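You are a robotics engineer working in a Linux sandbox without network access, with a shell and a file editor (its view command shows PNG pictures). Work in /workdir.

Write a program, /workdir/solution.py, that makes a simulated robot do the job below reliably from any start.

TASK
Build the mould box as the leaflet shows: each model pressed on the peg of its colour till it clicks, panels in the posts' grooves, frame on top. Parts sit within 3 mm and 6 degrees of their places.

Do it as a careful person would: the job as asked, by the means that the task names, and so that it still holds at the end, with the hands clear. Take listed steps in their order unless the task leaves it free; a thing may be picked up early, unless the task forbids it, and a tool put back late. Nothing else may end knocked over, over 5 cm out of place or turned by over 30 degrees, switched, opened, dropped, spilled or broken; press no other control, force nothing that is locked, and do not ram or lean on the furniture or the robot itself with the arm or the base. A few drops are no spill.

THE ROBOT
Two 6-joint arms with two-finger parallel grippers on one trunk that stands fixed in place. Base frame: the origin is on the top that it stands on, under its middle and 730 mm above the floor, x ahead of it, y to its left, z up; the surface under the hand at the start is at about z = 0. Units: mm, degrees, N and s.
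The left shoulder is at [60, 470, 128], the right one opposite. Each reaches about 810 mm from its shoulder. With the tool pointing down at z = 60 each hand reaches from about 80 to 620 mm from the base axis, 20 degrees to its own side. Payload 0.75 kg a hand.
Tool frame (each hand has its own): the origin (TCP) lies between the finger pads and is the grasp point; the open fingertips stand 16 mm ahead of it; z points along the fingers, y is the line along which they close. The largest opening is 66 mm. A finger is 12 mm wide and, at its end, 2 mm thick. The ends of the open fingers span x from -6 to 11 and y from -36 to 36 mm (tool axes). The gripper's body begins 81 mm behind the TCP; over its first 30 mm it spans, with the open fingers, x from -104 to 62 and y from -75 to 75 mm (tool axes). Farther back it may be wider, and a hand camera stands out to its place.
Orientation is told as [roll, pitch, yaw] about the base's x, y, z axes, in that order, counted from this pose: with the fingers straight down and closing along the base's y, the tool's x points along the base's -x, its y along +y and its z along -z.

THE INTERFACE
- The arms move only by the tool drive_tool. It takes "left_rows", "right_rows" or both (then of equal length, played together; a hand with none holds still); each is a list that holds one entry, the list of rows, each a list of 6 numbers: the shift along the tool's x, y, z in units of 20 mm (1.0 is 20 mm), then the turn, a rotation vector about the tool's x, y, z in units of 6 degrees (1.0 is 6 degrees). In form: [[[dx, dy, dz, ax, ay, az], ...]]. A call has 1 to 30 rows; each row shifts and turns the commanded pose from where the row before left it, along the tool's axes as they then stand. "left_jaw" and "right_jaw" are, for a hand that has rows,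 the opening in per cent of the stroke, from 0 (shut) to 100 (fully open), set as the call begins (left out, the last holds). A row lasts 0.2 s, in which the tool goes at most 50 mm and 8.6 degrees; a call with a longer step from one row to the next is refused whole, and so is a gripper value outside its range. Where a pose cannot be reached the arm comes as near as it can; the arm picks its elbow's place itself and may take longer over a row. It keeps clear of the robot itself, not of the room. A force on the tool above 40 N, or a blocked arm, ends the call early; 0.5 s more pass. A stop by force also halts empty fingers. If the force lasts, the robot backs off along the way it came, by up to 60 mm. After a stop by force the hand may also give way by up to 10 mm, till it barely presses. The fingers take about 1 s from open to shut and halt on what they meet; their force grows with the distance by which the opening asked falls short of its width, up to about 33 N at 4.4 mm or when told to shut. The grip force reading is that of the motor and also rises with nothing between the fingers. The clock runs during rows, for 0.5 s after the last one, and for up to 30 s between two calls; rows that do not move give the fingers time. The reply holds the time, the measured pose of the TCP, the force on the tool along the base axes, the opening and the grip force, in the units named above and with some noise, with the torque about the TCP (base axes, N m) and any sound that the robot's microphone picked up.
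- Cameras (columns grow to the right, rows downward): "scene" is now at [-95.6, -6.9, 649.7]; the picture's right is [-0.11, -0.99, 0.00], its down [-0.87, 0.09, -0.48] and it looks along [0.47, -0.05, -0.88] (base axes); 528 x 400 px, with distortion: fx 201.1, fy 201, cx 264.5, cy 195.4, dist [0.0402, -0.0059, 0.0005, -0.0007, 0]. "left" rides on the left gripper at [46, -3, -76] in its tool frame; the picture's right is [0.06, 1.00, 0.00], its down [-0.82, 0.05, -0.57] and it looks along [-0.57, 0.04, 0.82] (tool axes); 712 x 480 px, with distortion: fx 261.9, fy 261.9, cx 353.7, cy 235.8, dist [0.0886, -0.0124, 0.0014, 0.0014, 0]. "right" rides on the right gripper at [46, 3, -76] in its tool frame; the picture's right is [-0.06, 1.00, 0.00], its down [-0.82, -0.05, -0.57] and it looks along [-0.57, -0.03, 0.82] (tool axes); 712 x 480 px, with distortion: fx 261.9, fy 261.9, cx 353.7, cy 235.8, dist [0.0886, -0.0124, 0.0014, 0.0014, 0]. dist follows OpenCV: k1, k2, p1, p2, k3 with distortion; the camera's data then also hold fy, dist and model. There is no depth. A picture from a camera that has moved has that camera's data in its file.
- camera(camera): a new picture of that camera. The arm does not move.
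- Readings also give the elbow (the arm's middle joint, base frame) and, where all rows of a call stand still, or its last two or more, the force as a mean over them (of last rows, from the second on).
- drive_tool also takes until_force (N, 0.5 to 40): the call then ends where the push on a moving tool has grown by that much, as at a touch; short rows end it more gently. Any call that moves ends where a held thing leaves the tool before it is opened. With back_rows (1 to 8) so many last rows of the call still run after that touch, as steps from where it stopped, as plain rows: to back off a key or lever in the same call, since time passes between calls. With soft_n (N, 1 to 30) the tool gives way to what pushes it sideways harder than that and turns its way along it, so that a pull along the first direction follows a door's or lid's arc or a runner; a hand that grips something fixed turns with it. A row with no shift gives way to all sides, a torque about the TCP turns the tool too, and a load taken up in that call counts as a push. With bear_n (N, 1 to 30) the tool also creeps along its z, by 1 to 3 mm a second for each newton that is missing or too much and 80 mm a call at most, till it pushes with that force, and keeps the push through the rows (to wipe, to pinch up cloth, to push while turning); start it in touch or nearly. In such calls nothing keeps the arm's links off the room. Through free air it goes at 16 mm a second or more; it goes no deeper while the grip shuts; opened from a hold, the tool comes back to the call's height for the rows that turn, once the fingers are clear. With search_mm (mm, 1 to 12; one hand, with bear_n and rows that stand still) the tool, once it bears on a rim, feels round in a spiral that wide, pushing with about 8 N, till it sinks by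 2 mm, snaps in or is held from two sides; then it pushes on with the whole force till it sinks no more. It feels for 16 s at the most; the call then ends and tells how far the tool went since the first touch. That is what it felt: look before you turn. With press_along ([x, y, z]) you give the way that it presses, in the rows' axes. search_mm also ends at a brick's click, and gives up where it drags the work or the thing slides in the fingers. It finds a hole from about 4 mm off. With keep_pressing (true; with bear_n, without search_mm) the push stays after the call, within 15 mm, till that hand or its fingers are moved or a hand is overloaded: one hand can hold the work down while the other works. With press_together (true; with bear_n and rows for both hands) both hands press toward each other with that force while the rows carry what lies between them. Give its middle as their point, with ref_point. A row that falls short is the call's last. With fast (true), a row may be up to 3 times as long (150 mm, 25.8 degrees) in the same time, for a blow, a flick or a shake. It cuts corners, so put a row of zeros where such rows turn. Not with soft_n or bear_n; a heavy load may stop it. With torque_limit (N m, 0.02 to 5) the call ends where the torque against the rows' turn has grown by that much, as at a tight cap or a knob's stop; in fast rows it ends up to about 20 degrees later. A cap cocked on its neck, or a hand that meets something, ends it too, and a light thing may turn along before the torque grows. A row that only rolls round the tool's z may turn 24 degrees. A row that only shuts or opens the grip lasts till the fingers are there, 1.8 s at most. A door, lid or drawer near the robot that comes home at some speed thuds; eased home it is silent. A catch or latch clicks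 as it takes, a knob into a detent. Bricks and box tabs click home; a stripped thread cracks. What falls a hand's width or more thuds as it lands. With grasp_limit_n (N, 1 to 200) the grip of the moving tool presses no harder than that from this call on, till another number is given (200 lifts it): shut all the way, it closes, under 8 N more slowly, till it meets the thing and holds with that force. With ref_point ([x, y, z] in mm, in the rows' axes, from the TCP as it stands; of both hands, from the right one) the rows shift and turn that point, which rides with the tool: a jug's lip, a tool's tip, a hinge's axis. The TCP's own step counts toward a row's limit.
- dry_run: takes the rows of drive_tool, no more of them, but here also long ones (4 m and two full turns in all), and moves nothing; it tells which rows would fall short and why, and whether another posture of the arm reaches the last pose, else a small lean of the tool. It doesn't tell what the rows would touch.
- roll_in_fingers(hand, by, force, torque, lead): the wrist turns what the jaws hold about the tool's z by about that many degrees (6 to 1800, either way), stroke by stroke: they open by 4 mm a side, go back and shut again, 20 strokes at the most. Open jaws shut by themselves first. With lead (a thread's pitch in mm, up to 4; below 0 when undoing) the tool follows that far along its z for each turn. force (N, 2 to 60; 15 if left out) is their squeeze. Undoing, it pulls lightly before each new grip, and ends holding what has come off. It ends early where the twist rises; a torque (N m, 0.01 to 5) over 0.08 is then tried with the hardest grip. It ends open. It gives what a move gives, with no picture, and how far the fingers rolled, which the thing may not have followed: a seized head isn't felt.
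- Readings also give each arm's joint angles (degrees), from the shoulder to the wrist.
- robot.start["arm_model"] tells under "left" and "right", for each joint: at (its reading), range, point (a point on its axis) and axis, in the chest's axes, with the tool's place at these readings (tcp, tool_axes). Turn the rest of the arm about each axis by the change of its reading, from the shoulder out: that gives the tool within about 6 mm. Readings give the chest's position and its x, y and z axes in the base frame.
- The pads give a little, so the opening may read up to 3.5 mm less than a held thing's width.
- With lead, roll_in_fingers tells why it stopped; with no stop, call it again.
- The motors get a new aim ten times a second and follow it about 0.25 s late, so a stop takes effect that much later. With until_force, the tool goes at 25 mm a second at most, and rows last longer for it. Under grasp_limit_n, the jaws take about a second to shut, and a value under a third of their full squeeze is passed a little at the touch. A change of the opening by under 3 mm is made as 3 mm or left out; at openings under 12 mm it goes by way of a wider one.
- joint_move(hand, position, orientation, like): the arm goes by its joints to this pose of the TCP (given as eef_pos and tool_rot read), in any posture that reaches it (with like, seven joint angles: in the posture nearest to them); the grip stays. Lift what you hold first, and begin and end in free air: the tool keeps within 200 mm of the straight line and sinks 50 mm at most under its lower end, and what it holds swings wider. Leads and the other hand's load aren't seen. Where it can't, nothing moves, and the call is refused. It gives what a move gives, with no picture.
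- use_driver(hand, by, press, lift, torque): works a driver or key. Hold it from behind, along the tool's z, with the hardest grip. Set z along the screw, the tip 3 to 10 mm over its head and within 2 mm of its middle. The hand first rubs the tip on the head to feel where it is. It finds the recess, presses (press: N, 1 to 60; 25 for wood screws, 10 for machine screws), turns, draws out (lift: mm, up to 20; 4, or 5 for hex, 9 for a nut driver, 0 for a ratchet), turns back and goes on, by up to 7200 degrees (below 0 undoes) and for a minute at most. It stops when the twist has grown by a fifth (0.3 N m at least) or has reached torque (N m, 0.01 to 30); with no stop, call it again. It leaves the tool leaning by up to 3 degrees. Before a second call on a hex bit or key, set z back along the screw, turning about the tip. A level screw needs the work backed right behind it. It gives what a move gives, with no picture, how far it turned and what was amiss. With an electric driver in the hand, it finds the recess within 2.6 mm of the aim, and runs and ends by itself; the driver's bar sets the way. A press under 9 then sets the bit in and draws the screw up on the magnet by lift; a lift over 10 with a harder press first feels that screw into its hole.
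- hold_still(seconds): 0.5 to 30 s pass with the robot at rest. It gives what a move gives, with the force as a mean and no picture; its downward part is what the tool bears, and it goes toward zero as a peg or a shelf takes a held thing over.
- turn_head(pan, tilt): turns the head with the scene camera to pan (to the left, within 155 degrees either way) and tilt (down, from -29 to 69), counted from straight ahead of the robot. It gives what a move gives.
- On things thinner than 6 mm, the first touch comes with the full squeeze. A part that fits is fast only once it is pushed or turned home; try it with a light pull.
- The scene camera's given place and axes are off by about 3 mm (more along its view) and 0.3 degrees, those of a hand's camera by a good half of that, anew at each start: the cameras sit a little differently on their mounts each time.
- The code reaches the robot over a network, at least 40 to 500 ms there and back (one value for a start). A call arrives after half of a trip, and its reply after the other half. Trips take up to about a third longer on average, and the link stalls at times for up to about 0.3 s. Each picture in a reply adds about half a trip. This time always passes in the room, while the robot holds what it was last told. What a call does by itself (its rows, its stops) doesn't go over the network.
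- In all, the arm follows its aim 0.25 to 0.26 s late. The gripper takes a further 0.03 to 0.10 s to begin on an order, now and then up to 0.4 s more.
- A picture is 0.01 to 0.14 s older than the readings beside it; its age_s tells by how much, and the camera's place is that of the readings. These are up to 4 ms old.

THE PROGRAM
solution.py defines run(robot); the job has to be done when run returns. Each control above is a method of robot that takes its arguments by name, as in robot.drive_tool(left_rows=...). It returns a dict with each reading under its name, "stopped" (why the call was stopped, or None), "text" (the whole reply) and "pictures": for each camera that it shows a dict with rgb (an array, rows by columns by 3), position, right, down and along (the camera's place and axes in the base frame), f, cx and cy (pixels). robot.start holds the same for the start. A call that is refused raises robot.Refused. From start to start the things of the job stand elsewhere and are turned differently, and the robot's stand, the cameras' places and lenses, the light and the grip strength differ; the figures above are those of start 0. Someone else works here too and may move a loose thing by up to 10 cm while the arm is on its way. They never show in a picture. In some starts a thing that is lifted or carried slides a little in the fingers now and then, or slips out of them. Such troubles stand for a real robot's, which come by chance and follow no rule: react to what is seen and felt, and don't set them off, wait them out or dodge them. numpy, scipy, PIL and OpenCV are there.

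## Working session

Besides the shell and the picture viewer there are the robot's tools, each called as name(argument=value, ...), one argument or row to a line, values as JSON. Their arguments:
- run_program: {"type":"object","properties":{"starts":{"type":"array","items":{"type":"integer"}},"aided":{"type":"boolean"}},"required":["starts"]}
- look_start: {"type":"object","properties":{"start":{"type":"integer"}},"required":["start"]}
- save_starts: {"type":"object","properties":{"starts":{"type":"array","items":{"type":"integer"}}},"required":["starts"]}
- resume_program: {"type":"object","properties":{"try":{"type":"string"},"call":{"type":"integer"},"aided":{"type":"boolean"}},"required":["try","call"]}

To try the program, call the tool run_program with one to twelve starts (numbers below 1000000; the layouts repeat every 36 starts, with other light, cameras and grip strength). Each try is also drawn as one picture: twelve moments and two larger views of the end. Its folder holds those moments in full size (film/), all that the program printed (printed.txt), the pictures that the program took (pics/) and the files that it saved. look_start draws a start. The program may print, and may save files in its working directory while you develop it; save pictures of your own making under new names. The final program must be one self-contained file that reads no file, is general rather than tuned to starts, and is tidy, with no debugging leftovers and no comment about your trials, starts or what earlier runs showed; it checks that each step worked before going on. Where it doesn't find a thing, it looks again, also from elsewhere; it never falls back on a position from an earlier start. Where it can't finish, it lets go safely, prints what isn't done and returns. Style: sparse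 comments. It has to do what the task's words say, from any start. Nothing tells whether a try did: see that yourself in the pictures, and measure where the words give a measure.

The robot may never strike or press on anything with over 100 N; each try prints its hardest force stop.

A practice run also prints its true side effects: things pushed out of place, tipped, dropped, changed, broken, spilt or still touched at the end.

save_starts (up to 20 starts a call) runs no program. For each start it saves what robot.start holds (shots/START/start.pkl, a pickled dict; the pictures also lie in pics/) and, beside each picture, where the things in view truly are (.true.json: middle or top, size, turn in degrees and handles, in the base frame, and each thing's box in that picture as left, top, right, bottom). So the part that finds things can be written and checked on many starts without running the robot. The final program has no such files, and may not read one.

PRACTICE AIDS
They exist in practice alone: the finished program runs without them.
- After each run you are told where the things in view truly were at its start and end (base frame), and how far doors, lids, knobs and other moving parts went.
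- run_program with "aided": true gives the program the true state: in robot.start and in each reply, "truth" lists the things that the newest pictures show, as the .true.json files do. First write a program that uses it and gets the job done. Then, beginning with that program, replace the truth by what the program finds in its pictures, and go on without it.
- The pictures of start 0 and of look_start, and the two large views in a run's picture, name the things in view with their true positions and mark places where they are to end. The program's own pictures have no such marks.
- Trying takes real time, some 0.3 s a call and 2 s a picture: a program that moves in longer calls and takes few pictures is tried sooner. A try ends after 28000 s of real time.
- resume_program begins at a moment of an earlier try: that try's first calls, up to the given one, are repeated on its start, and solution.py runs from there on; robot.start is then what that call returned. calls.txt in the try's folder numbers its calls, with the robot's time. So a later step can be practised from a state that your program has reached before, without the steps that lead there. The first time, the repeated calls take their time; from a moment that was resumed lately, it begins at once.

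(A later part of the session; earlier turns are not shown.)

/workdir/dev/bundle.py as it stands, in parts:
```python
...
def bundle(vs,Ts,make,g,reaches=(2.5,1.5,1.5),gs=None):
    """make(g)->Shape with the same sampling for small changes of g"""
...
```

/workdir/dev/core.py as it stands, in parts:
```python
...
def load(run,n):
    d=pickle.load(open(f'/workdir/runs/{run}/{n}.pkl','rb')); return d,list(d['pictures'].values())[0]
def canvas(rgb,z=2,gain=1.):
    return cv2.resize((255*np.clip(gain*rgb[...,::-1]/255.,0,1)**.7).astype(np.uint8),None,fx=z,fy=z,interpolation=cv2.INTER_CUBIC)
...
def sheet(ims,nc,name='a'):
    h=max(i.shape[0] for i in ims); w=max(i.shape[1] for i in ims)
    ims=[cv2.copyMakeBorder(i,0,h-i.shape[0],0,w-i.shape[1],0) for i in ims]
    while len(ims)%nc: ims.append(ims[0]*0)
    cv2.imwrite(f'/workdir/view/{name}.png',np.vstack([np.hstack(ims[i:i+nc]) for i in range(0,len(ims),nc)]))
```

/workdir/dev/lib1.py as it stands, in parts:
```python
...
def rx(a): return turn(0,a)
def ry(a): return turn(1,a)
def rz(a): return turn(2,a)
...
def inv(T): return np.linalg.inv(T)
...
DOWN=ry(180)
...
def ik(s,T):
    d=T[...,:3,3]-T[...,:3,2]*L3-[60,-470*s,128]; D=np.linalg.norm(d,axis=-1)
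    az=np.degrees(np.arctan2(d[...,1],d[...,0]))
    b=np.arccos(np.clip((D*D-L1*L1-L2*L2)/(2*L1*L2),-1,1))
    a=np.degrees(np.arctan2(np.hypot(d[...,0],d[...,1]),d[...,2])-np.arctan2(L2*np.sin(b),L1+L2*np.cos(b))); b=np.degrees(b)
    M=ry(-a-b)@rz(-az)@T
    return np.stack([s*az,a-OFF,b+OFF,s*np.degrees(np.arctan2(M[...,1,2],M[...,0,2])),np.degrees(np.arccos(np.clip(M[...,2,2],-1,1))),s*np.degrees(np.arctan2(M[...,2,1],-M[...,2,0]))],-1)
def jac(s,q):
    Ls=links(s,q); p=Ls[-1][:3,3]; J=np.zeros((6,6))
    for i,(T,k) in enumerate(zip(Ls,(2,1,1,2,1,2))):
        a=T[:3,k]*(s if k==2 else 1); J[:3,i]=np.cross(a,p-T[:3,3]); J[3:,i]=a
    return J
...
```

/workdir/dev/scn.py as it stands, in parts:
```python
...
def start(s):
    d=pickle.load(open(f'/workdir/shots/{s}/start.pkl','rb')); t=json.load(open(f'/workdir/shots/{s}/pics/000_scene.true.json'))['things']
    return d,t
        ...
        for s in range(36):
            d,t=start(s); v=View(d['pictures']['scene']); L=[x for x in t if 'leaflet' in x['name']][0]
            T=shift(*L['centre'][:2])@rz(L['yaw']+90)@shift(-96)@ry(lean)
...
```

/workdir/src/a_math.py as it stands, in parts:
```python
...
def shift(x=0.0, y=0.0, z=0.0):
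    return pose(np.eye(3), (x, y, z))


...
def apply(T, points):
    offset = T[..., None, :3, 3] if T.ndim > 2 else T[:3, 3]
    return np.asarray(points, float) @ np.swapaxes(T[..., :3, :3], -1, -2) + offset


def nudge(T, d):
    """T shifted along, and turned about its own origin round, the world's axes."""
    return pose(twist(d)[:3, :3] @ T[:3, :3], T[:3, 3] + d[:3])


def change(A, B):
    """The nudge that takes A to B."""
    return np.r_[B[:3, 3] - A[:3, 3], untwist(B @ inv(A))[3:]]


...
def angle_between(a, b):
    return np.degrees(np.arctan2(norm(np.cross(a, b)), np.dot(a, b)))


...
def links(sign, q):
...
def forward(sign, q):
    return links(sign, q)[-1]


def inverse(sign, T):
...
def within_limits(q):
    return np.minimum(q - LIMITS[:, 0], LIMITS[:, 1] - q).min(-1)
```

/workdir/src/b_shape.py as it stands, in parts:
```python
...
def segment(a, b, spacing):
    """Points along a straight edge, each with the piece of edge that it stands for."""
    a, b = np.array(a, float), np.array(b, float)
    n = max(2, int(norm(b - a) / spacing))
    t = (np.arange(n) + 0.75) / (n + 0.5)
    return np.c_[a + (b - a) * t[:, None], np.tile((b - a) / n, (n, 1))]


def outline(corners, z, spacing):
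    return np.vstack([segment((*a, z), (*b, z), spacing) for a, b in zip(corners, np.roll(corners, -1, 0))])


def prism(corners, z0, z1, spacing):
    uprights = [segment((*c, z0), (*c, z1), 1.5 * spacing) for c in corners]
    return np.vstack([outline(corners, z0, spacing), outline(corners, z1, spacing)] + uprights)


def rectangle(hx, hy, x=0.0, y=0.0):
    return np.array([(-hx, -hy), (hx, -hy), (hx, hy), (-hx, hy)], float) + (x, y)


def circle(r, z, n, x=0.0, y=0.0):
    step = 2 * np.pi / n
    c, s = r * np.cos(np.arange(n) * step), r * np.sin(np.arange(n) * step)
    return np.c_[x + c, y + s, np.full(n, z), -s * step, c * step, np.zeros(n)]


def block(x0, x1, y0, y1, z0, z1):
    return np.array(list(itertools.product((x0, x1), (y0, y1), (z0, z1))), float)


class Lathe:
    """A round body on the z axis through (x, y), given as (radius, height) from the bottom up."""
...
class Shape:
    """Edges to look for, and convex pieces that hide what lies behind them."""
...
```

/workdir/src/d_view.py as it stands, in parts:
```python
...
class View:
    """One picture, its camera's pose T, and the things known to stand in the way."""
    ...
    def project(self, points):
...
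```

```bash
cd /workdir; python3 - <<'E'
import sys,glob; sys.path.insert(0,'dev')
from lib1 import *
L=pickle.load(open('runs/008_start3/log.pkl','rb'))
for e in L[:70]:
    if 'C' in e and e['side']=='right':
        r=e['r']; q=ik(1,e['T']); c=ik(1,e['C']); J=jac(1,q); J[:3]/=1000
        print(e['tag'],e['T'][:3,3].round(1),q-c,J.T@np.r_[r['right_force'],r['right_moment']],r['right_force'])
for f in sorted(glob.glob('runs/010*/log.pkl')):
    L=pickle.load(open(f,'rb')); X=[];Y=[]
    for e in L[2:]:
        r=e['r']; q=ik(1,e['T']); c=ik(1,e['C']); J=jac(1,q); J[:3]/=1000
        X.append(np.radians(q-c)); Y.append(J.T@np.r_[r['right_force'],r['right_moment']])
    X=np.array(X);Y=np.array(Y);X-=X.mean(0);Y-=Y.mean(0)
    print(f,len(X),'K',(X*Y).sum(0)/(X*X).sum(0),'corr',np.array([np.corrcoef(X[:,j],Y[:,j])[0,1] for j in range(6)]))
E
```

```text
 [312.  -63.5  42.5] [-0.08  0.08  1.41  0.05  0.    0.2 ] [0.17 1.38 3.79 0.09 2.4  0.03] [-6.2, -9.2, -0.5]
 [312.3 -62.2  42.5] [-0.01  0.17  1.25 -0.   -0.14  0.29] [ 0.43  0.97  2.73  0.09  1.78 -0.02] [-4.9, -6.3, -0.2]
 [313.  -61.4  41.8] [-0.04  0.06  1.08  0.03 -0.14  0.14] [0.48 0.33 2.04 0.15 1.53 0.  ] [-4.4, -5.2, 0.9]
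 [313.2 -60.7  39.8] [-0.02  0.16  0.8   0.03  0.04  0.17] [ 0.1   0.06  2.16 -0.05  1.75 -0.03] [-4.2, -6.5, 1.7]
 [313.5 -60.4  36.4] [-0.02  0.4   0.57  0.01  0.17  0.17] [-0.26  0.42  2.34 -0.13  1.73 -0.03] [-3.5, -6.8, 1.0]
 [314.3 -59.   35.5] [-0.    0.35  0.33 -0.02  0.11  0.2 ] [-0.14 -0.91  0.31 -0.12  0.76 -0.03] [-1.2, -2.6, 2.8]
 [314.6 -58.7  33.3] [-0.01  0.4   0.16 -0.02  0.21  0.09] [ 0.23 -0.36  0.82  0.08  0.93  0.03] [-2.3, -2.7, 1.9]
 [314.8 -58.5  32.9] [-0.05  0.25 -0.01  0.06  0.47  0.02] [ 0.18 -2.95 -0.8   0.04  0.81  0.02] [-1.9, -2.3, 7.1]
 [314.7 -58.1  32.8] [-0.03  0.03 -0.11  0.08  0.66  0.04] [-0.03 -5.46 -3.01 -0.08  0.26  0.01] [0.1, 0.1, 11.8]
 [315.2 -57.   32.9] [ 0.   -0.19 -0.27  0.05  0.68  0.08] [-0.08 -7.7  -4.62 -0.04  0.03  0.01] [0.9, 1.2, 16.2]
 [315.6 -56.5  32.9] [ 0.01 -0.41 -0.4  -0.    0.81  0.11] [-0.24 -8.95 -5.93 -0.11 -0.41  0.01] [2.4, 3.0, 18.4]
 [315.9 -56.   32.8] [ 0.   -0.68 -0.42  0.04  0.82  0.09] [-0.24 -9.97 -6.06 -0.18 -0.08 -0.  ] [1.5, 1.5, 20.8]
 [316.2 -55.6  32.8] [-0.01 -0.88 -0.59  0.05  1.05  0.07] [  0.42 -10.27  -5.87   0.11   0.2    0.03] [-0.4, 1.1, 21.7]
 [316.4 -55.3  32.8] [-0.02 -1.11 -0.7   0.07  1.25  0.05] [  0.03 -10.51  -5.13  -0.07   0.88  -0.01] [-1.4, -2.2, 22.9]
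 [316.9 -54.6  32.7] [-0.01 -1.39 -0.71  0.04  1.18  0.07] [  0.19 -12.7   -6.53   0.     0.76   0.01] [-1.4, -1.5, 27.3]
 [317.  -54.5  32.7] [-0.05 -1.62 -0.83  0.13  1.46 -0.01] [  0.37 -13.03  -5.99   0.15   1.34  -0.01] [-3.1, -3.6, 28.6]
 [317.7 -53.3  32.8] [-0.04 -1.81 -1.02  0.1   1.49 -0.18] [  0.01 -15.7   -8.01   0.06   1.1   -0.12] [-1.1, -2.2, 34.1]
 [318.  -52.8  32.8] [-0.05 -2.1  -1.03  0.14  1.51 -0.32] [  0.19 -16.55  -8.51   0.12   1.07  -0.11] [-1.4, -2.0, 35.8]
 [318.2 -52.5  32.8] [-0.03 -2.4  -1.03  0.09  1.59 -0.29] [  0.36 -17.48  -9.01   0.2    1.06  -0.11] [-1.8, -2.0, 37.7]
 [318.5 -52.3  33.1] [0. 0. 0. 0. 0. 0.] [0.06 1.04 1.17 0.07 0.33 0.01] [-1.4, -2.0, -2.0]
 [318.2 -52.7  33.2] [-0.02 -0.25 -0.11  0.07  0.43 -0.05] [-0.42  0.01  0.84 -0.07  0.74  0.01] [-0.8, -2.9, 0.9]
 [318.5 -52.1  33.1] [-0.02 -0.41 -0.32  0.09  0.67 -0.06] [ 0.15 -2.28 -1.45  0.11  0.04  0.02] [0.2, 1.0, 5.0]
 [318.7 -51.6  33.2] [ 0.04 -0.62 -0.49 -0.05  0.89  0.06] [ 0.21 -5.01 -2.86  0.14  0.21  0.01] [-0.1, 0.7, 10.9]
 [319.4 -50.6  33.1] [ 0.01 -0.86 -0.55  0.01  0.77 -0.  ] [-0.03 -6.67 -4.28  0.05 -0.18 -0.02] [1.3, 1.9, 13.9]
 [318.6 -52.5  33.1] [-0.02 -0.02  0.04  0.   -0.02 -0.13] [0.15 0.54 0.91 0.11 0.33 0.04] [-1.7, -2.0, -1.0]
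 [316.7 -55.3  34.9] [-0.01  0.7   0.44  0.01 -0.01 -0.1 ] [-0.13  2.17  2.39 -0.05  0.73  0.03] [-2.3, -4.1, -4.0]
 [316.1 -56.3  38.9] [-0.    1.4   0.45 -0.02  0.07 -0.08] [-0.01  2.09  1.57 -0.01  0.15 -0.  ] [-0.9, -1.5, -4.4]
 [316.1 -56.4  46.2] [ 0.    1.61  0.63 -0.04 -0.18 -0.07] [-0.4   2.69  1.98 -0.16  0.2  -0.01] [-0.3, -2.1, -5.6]
 [316.2 -56.1  55.9] [ 0.01  1.62  0.67 -0.04 -0.23 -0.06] [ 0.45  2.37  1.34  0.17 -0.18 -0.  ] [-0.9, 0.3, -5.3]
 [318.9 -51.8  55.6] [0. 0. 0. 0. 0. 0.] [-0.34 -0.64 -1.8  -0.16 -1.13  0.03] [3.4, 4.3, 0.4]
 [318.9 -51.8  55.5] [ 0.    0.01  0.01  0.   -0.02 -0.  ] [-0.02 -1.05 -2.5  -0.06 -1.3  -0.01] [4.1, 6.5, 1.5]
 [320.5 -48.7  35.1] [ 0.02  1.23  2.1   0.03 -4.75  0.08] [ 0.14 -1.65 -1.56 -0.01 -0.34 -0.02] [1.2, 2.4, 3.3]
 [320.6 -49.   34.4] [-0.    1.34  2.05  0.01 -4.67  0.07] [-0.07 -1.81 -1.58 -0.09 -0.31 -0.02] [1.4, 1.9, 3.6]
 [321.8 -46.4  33.2] [-0.01  1.34  2.34  0.15 -5.94 -0.03] [ 0.14 -8.71 -5.43  0.12 -0.25 -0.01] [0.9, 1.9, 17.9]
 [321.8 -46.4  33.2] [-0.01  1.34  2.34  0.15 -5.94 -0.03] [ 0.17 -8.04 -4.95  0.07 -0.14 -0.02] [0.7, 1.7, 16.7]
 [323.1 -44.3  33.3] [-0.03  1.22  2.58  0.2  -6.98 -0.1 ] [  0.41 -14.52  -7.     0.26   1.09  -0.05] [-2.9, -3.4, 31.3]
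 [323.1 -44.3  33.3] [-0.03  1.22  2.58  0.2  -6.98 -0.1 ] [ -0.02 -14.66  -7.14   0.08   1.02  -0.05] [-2.1, -3.7, 31.5]
 [318.2 -53.2  42.2] [-0.09  4.01  5.83  0.2  -8.96 -0.16] [-0.45  1.94  2.29 -0.16  0.78  0.01] [-1.8, -4.6, -3.5]
runs/010_start0/log.pkl 72 K [103.49 293.84 112.2  -45.44 -34.25   3.85] corr [ 0.41  0.78  0.7  -0.24 -0.47  0.36]
runs/010_start16/log.pkl 60 K [ 17.28 160.27 238.66 -17.93 -86.31   3.14] corr [ 0.09  0.52  0.82 -0.35 -0.42  0.26]
runs/010_start3/log.pkl 42 K [-35.3  118.08 273.74 -42.64 -81.78   1.  ] corr [-0.18  0.34  0.8  -0.43 -0.26  0.15]
```

```bash
cd /workdir/dev; python3 - <<'E' 2>/dev/null
from scn import *
acc=[];ims=[]
y,x=np.meshgrid(np.arange(760,-760,-1.),np.arange(760,-200,-1.))
for s in range(0,36,2):
    d,t=start(s); v=View(d['pictures']['scene'])
    uv=v.project(np.c_[x.ravel(),y.ravel(),0*x.ravel()]).reshape(*x.shape,2).astype(np.float32)
    im=cv2.remap(d['pictures']['scene']['rgb'],uv,None,cv2.INTER_CUBIC); acc.append(im)
m=np.median(acc,0).astype(np.uint8); im=canvas(m,1,1.2)
for k in range(-700,800,100):
    cv2.line(im,(760-k,0),(760-k,960),(255,200,0),1); cv2.putText(im,str(k),(762-k,12),0,.4,(0,255,255))
    cv2.line(im,(0,760-k),(1520,760-k),(255,200,0),1); cv2.putText(im,str(k),(2,758-k),0,.4,(0,255,255))
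sheet([im],1)
E
```

```text
(no output)
```

View /workdir/view/a.png

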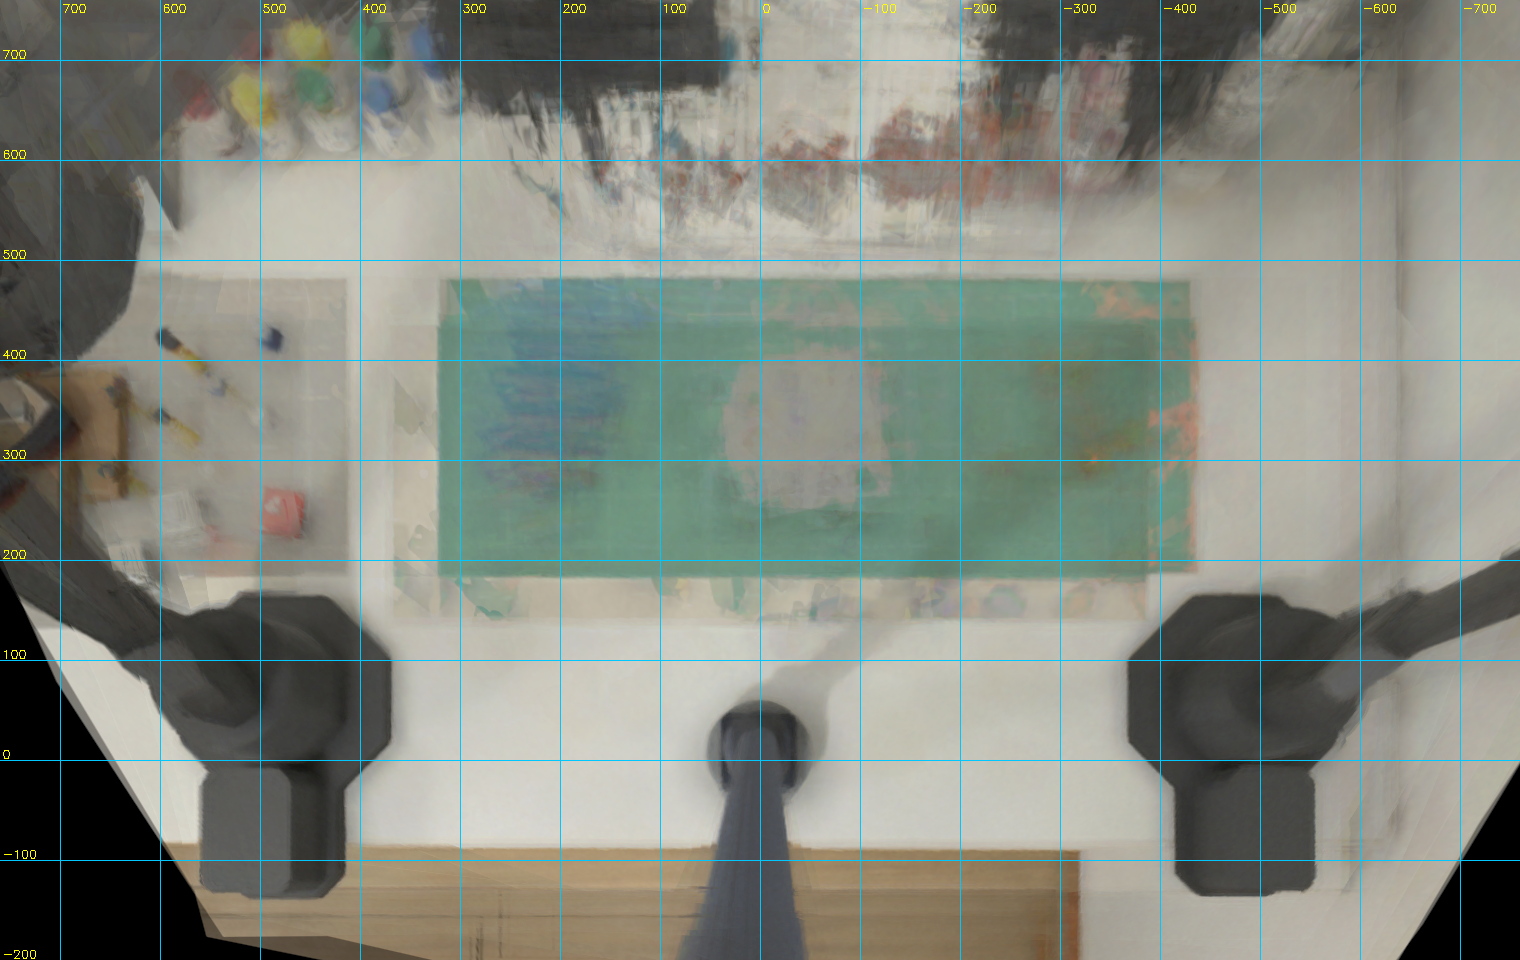

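```bash
cd /workdir
cat >> src/b_shape.py <<'E'
class Group:
    """Shapes that stand fixed to each other, seen as one."""

    grey = 0.8

    def __init__(self, members):
        self.members = [(shape, T, inv(T)) for shape, T in members]

    def hides(self, eye, points, margin=-0.12):
        return np.any([shape.hides(apply(back, eye), apply(back, points), margin)
                       for shape, _, back in self.members], 0)

    def edges(self, eye):
        found = []
        for shape, T, back in self.members:
            own = shape.edges(apply(back, eye))
            found.append(np.c_[apply(T, own[:, :3]), own[:, 3:] @ T[:3, :3].T])
        found = np.vstack(found)
        return found[~self.hides(eye, found[:, :3])]


def box(x0, x1, y0, y1, z0, z1):
    """A piece of bulk to keep clear of: pose, half sizes, radius round its z."""
    return shift((x0 + x1) / 2, (y0 + y1) / 2, (z0 + z1) / 2), abs(np.array([x1 - x0, y1 - y0, z1 - z0])) / 2, 0


def drum(r, z0, z1, x=0.0, y=0.0):
    return shift(x, y, (z0 + z1) / 2), np.array([0, 0, (z1 - z0) / 2]), r


def moved(T, bulk):
    return [(T @ at, half, r) for at, half, r in bulk]


E
cat > src/c_parts.py <<'E'
# ---------------------------------------------------------------- the kit

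BASE_TOP, SOCKET, PEG, PIN, WALL = 15.0, 10.0, 7.5, 9.0, 52.0
CORNERS = rectangle(70, 50)
PEGS = {"red": -38.0, "purple": 0.0, "yellow": 38.0}
PAD_MIDDLE, TIP = 2.5, 16.0


class Grip:
    """The tool's pose on a part: the pads pinch at point, with the fingertips overhang beyond it."""

    def __init__(self, point, turned, overhang, width, cost):
        self.T = shift(*point) @ turned @ DOWN @ shift(-PAD_MIDDLE, 0, overhang - TIP)
        self.width, self.cost = width, cost
        self.opening = min(width + 15, 66)


class Kind:
    """What is known of one sort of thing.

    rests: how it can lie on a level top; same: its symmetries; seats: its places on the base;
    entry: how far above a seat it begins to engage."""

    def __init__(self, name, colour, shape, bulk, rests=(np.eye(4),), same=(np.eye(4),), grips=(), seats=(), entry=0.0):
        self.name, self.colour, self.shape, self.bulk = name, colour, shape, bulk
        self.same, self.grips, self.seats, self.entry = np.array(same), grips, seats, entry
        self.rests = []
        for R in rests:
            x, y, _ = apply(R, shape.middle)
            self.rests.append(shift(-x, -y, -apply(R, shape.corners)[:, 2].min()) @ R)


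def base_kind():
    hole = 11.5
    lines = [prism(rectangle(95, 75), -BASE_TOP, 0, 4)]
    lines += [prism(rectangle(hole, hole, *corner), -SOCKET + 0.3, 0, 2) for corner in CORNERS]
    lines += [circle(12, 0.4, 32, x) for x in PEGS.values()]
    hulls = [block(hole - 70, 70 - hole, -75, 75, -BASE_TOP, 0), block(-95, 95, hole - 50, 50 - hole, -BASE_TOP, 0)]
    for k in (1, -1):
        hulls += [block(-95, 95, k * 75, k * (50 + hole), -BASE_TOP, 0), block(k * 95, k * (70 + hole), -75, 75, -BASE_TOP, 0)]
    bulk = [box(-95, 95, -75, 75, -BASE_TOP, 0)] + [drum(3, 0, PEG, x) for x in PEGS.values()]
    return Kind("base", "purple", Shape(np.vstack(lines), hulls), bulk)


def model_kind(name, colour, profile, tilt, pinch, bulk):
    width = 2 * np.interp(pinch, *np.array(profile).T[::-1])
    costs = {0: 0.3, 20: 0.2, 38: 0, 45: 0, 52: 0.1, 60: 0.5, 75: 0.3, 90: 0, 110: 0.5, 135: 1}
    grips = [Grip((0, 0, pinch), ry(side * lean), 7, width, cost)
             for lean, cost in costs.items() for side in ((1, -1) if lean else (1,))]
    return Kind(name, colour, Shape(lathes=[Lathe(profile)], grey=0.4), bulk, (ry(tilt), np.eye(4), rx(180)),
                rz(np.arange(0, 360, 15)), grips, [shift(PEGS[colour])], PEG)


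def post_kind():
    h, w, d, top = 11, 3.2, 6.1, WALL + SOCKET
    section = np.array([(-h, -h), (h, -h), (h, -w), (d, -w), (d, w), (h, w), (h, h), (w, h), (w, d), (-w, d), (-w, h), (-h, h)])
    hulls = [block(-h, d, -h, d, 0, top), block(0, h, -h, -w, 0, top), block(-h, -w, 0, h, 0, top), block(w, h, w, h, 0, top)]
    pin = Lathe([(4.5, top), (4.5, top + PIN - 1.2), (3.3, top + PIN)])
    costs = {0: 0, -15: 0.2, -30: 0.6, -42: 1.2, -50: 2, 15: 0.6, 30: 1.8, 45: 2.6, 90: 1, -90: 1}
    grips = [Grip((0, 0, 51), rz(yaw) @ ry(lean), 9, 22, cost) for yaw in (0, 90, 180, 270) for lean, cost in costs.items()]
    return Kind("post", "dark", Shape(prism(section, 0, top, 2), hulls, [pin]),
                [box(-h, h, -h, h, 0, top), drum(4.5, top, top + PIN)],
                [np.eye(4)] + [ry(90) @ rz(a) for a in (0, 90, 180, 270)], grips=grips,
                seats=[shift(*corner, -SOCKET) @ rz(90 * i) for i, corner in enumerate(CORNERS)], entry=SOCKET)


def panel_kind(name, half, seats):
    extent = (-half, half, -2.5, 2.5, 0, WALL)
    flip = shift(z=WALL) @ ry(180)
    costs = {0: 0, -15: 0.2, -30: 0.6, -42: 1.4, 15: 0.3, 30: 0.9, 42: 1.8}
    grips = [Grip((x, 0, WALL - 11), ry(lean), 9, 5, cost + abs(x) / 25)
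             for x in (0, -18, 18) for lean, cost in costs.items()]
    return Kind(name, "blue", Shape(prism(rectangle(half, 2.5), 0, WALL, 3), [block(*extent)], grey=0.5), [box(*extent)],
                (np.eye(4), rx(90)), (np.eye(4), rz(180), flip, flip @ rz(180)), grips, seats, WALL)


def frame_kind():
    top = 10.7
    pieces = [(12, 12, *corner) for corner in CORNERS]
    bars = [(58, 7, 0, 50), (58, 7, 0, -50), (7, 38, 70, 0), (7, 38, -70, 0)]
    lines = [prism(rectangle(*piece), 0, top, 3) for piece in pieces] + [circle(5.2, top, 16, *corner) for corner in CORNERS]
    lines += [outline(rectangle(*bar), z, 4) for bar in bars for z in (0.2, top - 0.2)]
    extents = [(x - hx, x + hx, y - hy, y + hy, 0, top) for hx, hy, x, y in pieces + bars]
    flip = shift(z=top) @ ry(180)
    grips = [Grip(point, rz(yaw + back) @ ry(lean), 3.2 - abs(lean) / 25, 14, cost + abs(lean) / 25)
             for point, yaw, cost in (((0, 50, 5), 0, 0), ((70, 0, 5), 90, 0.6))
             for back in (0, 180) for lean in (0, -15, 15, -28, 28)]
    return Kind("frame", "orange", Shape(np.vstack(lines), [block(*e) for e in extents], grey=0.5), [box(*e) for e in extents],
                same=(np.eye(4), rz(180), flip, flip @ rz(180)), grips=grips, seats=[shift(z=WALL)], entry=PIN)


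def leaflet_kind():
    cells = [segment((0, y, 14), (0, y, 276), 10) for y in (-101, 1, 102)] + [segment((0, -200, 146), (0, 200, 146), 10)]
    squares = [outline(rectangle(*r), 0, 6)[:, [2, 1, 0, 5, 4, 3]] for r in ((149, 209, 155, 0), (36, 44, 70, -150))]
    lines = np.vstack(cells + squares)
    lean = ry(26.5)
    shape = Shape(np.c_[apply(lean, lines[:, :3]), apply(lean, lines[:, 3:])], [apply(lean, block(0.3, 3, -211, 211, 0, 305))])
    return Kind("leaflet", "orange", shape, moved(lean, [box(-4, 110, -216, 216, 0, 310)]))


BASE, POST, FRAME, LEAFLET = base_kind(), post_kind(), frame_kind(), leaflet_kind()
MODELS = [
    model_kind("cask", "purple", [(8, 0), (8, 9), (10, 9), (11.8, 16), (12.1, 22), (11.8, 28), (10, 35)],
               79, 22, [drum(12.1, 0, 35)]),
    model_kind("buoy", "red", [(8, 0), (8, 9), (12.2, 12), (12.8, 15.5), (12.2, 19), (7, 22), (3.5, 33), (4.4, 34), (3, 39)],
               90, 15.5, [drum(12.8, 0, 21), drum(6.5, 21, 39)]),
    model_kind("capstan", "yellow", [(8, 0), (8, 9), (12, 9), (12, 13), (8, 15), (6.1, 22), (7, 28), (11.3, 30), (11.4, 34), (6, 36)],
               93, 12, [drum(12, 0, 36)]),
]
LONG = panel_kind("long panel", 63.5, [shift(0, y) for y in (-50, 50)])
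SHORT = panel_kind("short panel", 43.5, [shift(x) @ rz(90) for x in (-70, 70)])
RACK = Kind("slotted block", "blue", Shape(prism(rectangle(36, 72), 0, 22, 4), [block(-36, 36, -72, 72, 0, 22)], grey=0.5),
            [box(-36, 36, -72, 72, 0, 22)])
SLOTS = [(kind, shift(0, y, 8)) for kind, y in ((SHORT, -54), (SHORT, -18), (LONG, 18), (LONG, 54))]


# ---------------------------------------------------------------- the robot's own bulk

# a finger from its tip back: z, x from and to, y of the inner and the outer face
FINGER = np.array([(16, -1.5, 6.5, 0, 1.5), (-30, -19, 20, 3.5, 20), (-45, -25, 29, 4.5, 24),
                   (-55, -29, 32, 5.3, 25), (-64, -29, 30, 6, 25), (-75, -29, 22, 6, 25)])
BODY = np.array([(x, y, -85, 19) for x in (-21, 0, 19) for y in np.linspace(-66, 66, 7)]
                + [(0, y, -103, 34) for y in (-52, -18, 18, 52)]
                + [(48, 0, -79, 19), (-87, 0, -119, 42), (-50, 0, -120, 27), (0, 0, -135, 46), (0, 0, -170, 48)])


def finger_shape(opening):
    one = np.array([(x, y + opening / 2, z) for z, *sizes in FINGER for x in sizes[:2] for y in sizes[2:]])
    return Shape(hulls=[one, one * [1, -1, 1]])


def finger_balls(opening):
    balls = []
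    for z in (14.5, 11, 6, 0, -7, -15, -24, -34, -45, -57):
        x0, x1, y0, y1 = (np.interp(-z, -FINGER[:, 0], column) for column in FINGER.T[1:])
        r = (y1 - y0) / 2
        balls += [(x, side * (opening / 2 + y0 + r), z, r) for x in np.linspace(x0 + r, x1 - r, 3) for side in (1, -1)]
    return np.array(balls)


def arm_balls(sign, q):
    """Centres and radii of balls round the upper arm (the first five), forearm and wrist."""
    _, shoulder, elbow, _, wrist, _ = links(sign, q)
    centres = [apply(shoulder, [(0, 0, 20), (0, 0, 110), (0, 0, 180), (0, 0, 250), (25, 0, 300)]),
               apply(elbow, [(0, 0, z) for z in (0, 60, 120, 180, 240)]), apply(wrist, [(0, 0, 0)])]
    return np.concatenate(centres, -2), np.array([60, 36, 36, 36, 50, 52, 42, 36, 42, 46, 52.0])


PLINTHS = [piece for y in (-470, 470) for piece in (drum(108, 0, 22, 60, y), drum(72, 0, 150, 60, y), box(-130, 20, y - 58, y + 58, 0, 75))]
MAST = [drum(50, 0, 70)] + moved(shift(z=50) @ ry(-9), [box(-30, 30, -30, 30, 0, 700)])
SURROUNDINGS = [box(-300, 900, -900, -580, 0, 900), box(552, 900, -600, -270, 0, 135), box(585, 900, -600, 900, 0, 60),
                box(190, 600, 462, 900, 0, 70), box(470, 900, 520, 1000, 0, 270)]


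E
cat > src/e_plan.py <<'E'
# ---------------------------------------------------------------- planning

class Trouble(Exception):
    """A step didn't come out as it should."""


class Bulk:
    def __init__(self, pieces):
        T = np.array([piece[0] for piece in pieces])
        self.axes, self.centre = T[:, :3, :3], T[:, :3, 3]
        self.half, self.round = np.array([piece[1] for piece in pieces]), np.array([piece[2] for piece in pieces])
        self.extent = np.einsum("kij,kj->ki", abs(self.axes), self.half + self.round[:, None] * [1, 1, 0])

    def gap(self, centres, radii):
        """The least distance from each set of balls, as far as it is under 40 mm."""
        low, high = centres.min((0, 1)) - radii.max() - 40, centres.max((0, 1)) + radii.max() + 40
        k = ((self.centre + self.extent > low) & (self.centre - self.extent < high)).all(1)
        if not k.any():
            return np.full(len(centres), 40.0)
        out = abs((centres.reshape(-1, 3) - self.centre[k, None]) @ self.axes[k]) - self.half[k, None]
        side = np.hypot(np.maximum(out[..., 0], 0), np.maximum(out[..., 1], 0)) - self.round[k, None]
        side += np.minimum(out[..., :2].max(-1), 0)
        d = np.hypot(np.maximum(side, 0), np.maximum(out[..., 2], 0)) + np.minimum(np.maximum(side, out[..., 2]), 0)
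        return np.minimum((d.min(0).reshape(centres.shape[:2]) - radii).min(1), 40)


def line(sign, A, B):
    """Joint angles along the straight way from A to B."""
    d = change(A, B)
    n = int(max(norm(d[:3]) / 8, norm(d[3:]) / 3)) + 1
    return inverse(sign, np.array([nudge(A, d * t) for t in np.linspace(0, 1, n + 1)]))


def lifted(T, heights):
    raised = np.repeat(T[None], len(heights), 0)
    raised[:, 2, 3] += heights
    return raised


class Space:
    """The room that one arm has among the given bulk."""

    def __init__(self, sign, bulk):
        self.sign = sign
        self.round_hand, self.round_arm = Bulk(bulk + PLINTHS), Bulk(bulk)
        self.fingers = {}

    def room(self, q, opening, load=None):
        """Per posture, the gap to the nearest thing and the gap to the table."""
        if opening not in self.fingers:
            self.fingers[opening] = np.vstack([finger_balls(opening), BODY])
        balls = self.fingers[opening] if load is None else np.vstack([self.fingers[opening], load])
        T = forward(self.sign, q)
        hand, (arm, radii) = apply(T, balls[:, :3]), arm_balls(self.sign, q)
        own = norm(apply(T, BODY[::2, :3])[:, :, None] - arm[:, None, :5], axis=-1) - radii[:5] - BODY[::2, 3:]
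        gap = np.min([self.round_hand.gap(hand, balls[:, 3]), self.round_arm.gap(arm, radii), own.min((1, 2))], 0)
        return gap, (hand[..., 2] - balls[:, 3]).min(1)

    def rate(self, T, opening, lift, need=1.0):
        """The cost of working at T and going straight up from there; infinite where that can't be done."""
        q = inverse(self.sign, lifted(T, np.linspace(0, lift, 4)))
        spare = within_limits(q).min()
        if spare < 0:
            return np.inf
        gap, height = self.room(q, opening)
        if gap.min() < need or height[0] < 0.3:
            return np.inf
        lean, roll = angle_between(T[:3, 2], (0, 0, -1)), np.degrees(np.arcsin(abs(T[2, 1])))
        return (lean / 50) ** 2 + (roll / 12) ** 2 + 3 * max(0, 1 - (gap.min() - need) / 12) ** 2 + max(0, 1 - spare / 12) ** 2

    def above(self, T, opening, load):
        """The pose straight over T from which to travel."""
        heights = np.linspace(0, np.clip(185 - T[2, 3], 0, 150), 12)
        column = lifted(T, heights)
        q = inverse(self.sign, column)
        gap = self.room(q, opening)[0]
        good = (within_limits(q) > -2) & (gap >= min(gap[0], 10) - 3)
        good[0] = True
        return column[len(good) - 1 if good.all() else good.argmin() - 1]

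    def route(self, a, b, opening, load):
        """Postures to pass, from a to b, that keep the arm and its load clear."""
        at_ends = np.minimum(*self.room(np.array([a, b]), opening, load)) - 2
        ends = forward(self.sign, np.array([a, b]))[:, :3, 3]

        def free(p, q, margin):
            path = np.linspace(p, q, int((abs(q - p) * [1, 1, 1, 0.4, 0.4, 0.3]).max() / 2) + 3)
            away = norm(forward(self.sign, path)[:, None, :3, 3] - ends, axis=-1)
            return (np.minimum(*self.room(path, opening, load)) >= np.minimum(margin, (at_ends + away / 5).min(1))).all()

        random = np.random.default_rng(0)
        for margin in (24, 14):
            if free(a, b, margin):
                return [a, b]
            for spread in np.linspace(0.25, 1.5, 120):
                shares = [0.5] if random.random() < 0.5 else [0.1, 0.9]
                step = spread * ([0, -14, 0, 0, 0, 0] + random.normal(size=(len(shares), 6)) * [6, 12, 16, 15, 15, 40])
                stops = [a, *np.clip(a + np.outer(shares, b - a) + step, *LIMITS.T), b]
                if all(free(p, q, margin) for p, q in zip(stops, stops[1:])):
                    return stops
        raise Trouble("no free way for the arm")

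    def viewpoints(self, target, distance, leans=(0, 20, 35), need=15):
        """Tool poses that show the target above the fingers, with their costs and postures."""
        poses = np.array([shift(*target) @ rz(way) @ ry(lean) @ rz(yaw - way) @ DOWN @ shift(-8, 0, -distance)
                          for lean in leans for way in range(0, 360 if lean else 1, 45) for yaw in range(0, 360, 30)])
        q = inverse(self.sign, poses)
        keep = within_limits(q) > 4
        if keep.any():
            keep[keep] = np.minimum(*self.room(q[keep], 66)) > need
        return poses[keep], q[keep]


class Carry:
    """One move of a part by one arm: the grip (in the part's own frame) and where the part goes."""

    def __init__(self, cost, sign, grip, hold, goal, seat=None):
        self.cost, self.sign, self.grip, self.hold, self.goal, self.seat = cost, sign, grip, hold, goal, seat


class Planner:
    """Finds how to bring a part to one of its seats, by way of a free place on the table if need be."""

    def __init__(self, kind, spaces, source_lift):
        self.kind, self.spaces, self.source_lift = kind, spaces, source_lift
        self.grips = [grip for _ in kind.same for grip in kind.grips]
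        self.holds = np.array([S @ grip.T for S in kind.same for grip in kind.grips])
        self.own_cost = np.array([grip.cost for grip in self.grips])

    def costs(self, T, lift, wanted=None):
        """Per arm and hold, the cost of having the part at T."""
        tools = T @ self.holds
        table = np.full((2, len(tools)), np.inf)
        for row, space in enumerate(self.spaces):
            likely = (tools[:, 2, 2] < -0.5) & (abs(tools[:, 2, 1]) < 0.48) & (within_limits(inverse(space.sign, tools)) > 0)
            for i in np.flatnonzero(likely if wanted is None else likely & wanted[row]):
                table[row, i] = space.rate(tools[i], self.grips[i].opening, lift)
        return table

    def to_seats(self, seats):
        """Per arm and hold: the least cost of seating the part, and which seat and symmetry gives it."""
        same, count = self.kind.same, len(self.kind.grips)
        tables = np.array([self.costs(T, self.kind.entry + 22) for T in seats]).reshape(len(seats), 2, len(same), count)
        best = tables.transpose(1, 3, 0, 2).reshape(2, count, -1)
        return np.tile(best.min(2), len(same)), np.tile(best.argmin(2), len(same))

    def plan(self, T, seats, spots):
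        start = self.costs(T, self.source_lift) + self.own_cost / 2
        end, which = self.to_seats(list(seats.values()))
        end = end + self.own_cost / 2
        row, i = np.unravel_index((start + end).argmin(), start.shape)
        seat, turned = divmod(which[row, i], len(self.kind.same))
        key = list(seats)[seat]
        goal = seats[key] @ self.kind.same[turned] @ self.grips[i].T @ inv(self.holds[i])
        best = Carry(start[row, i] + end[row, i], self.spaces[row].sign, self.grips[i], self.holds[i], goal, key)
        if not np.isfinite(start).any() or not np.isfinite(end).any():
            return best
        wanted = (start < start.min() + 2.5) | (end < end.min() + 2.5)
        for penalty, spot in spots:
            if 4 + penalty + start.min() + end.min() > best.cost - 0.3:
                break
            there = self.costs(spot, 40, wanted) + self.own_cost / 2
            row, i = np.unravel_index((start + there).argmin(), start.shape)
            cost = 4 + penalty + start[row, i] + there[row, i] + (there + end).min()
            if cost < best.cost:
                best = Carry(cost, self.spaces[row].sign, self.grips[i], self.holds[i], spot)
        return best


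E
```

```text
(no output)
```

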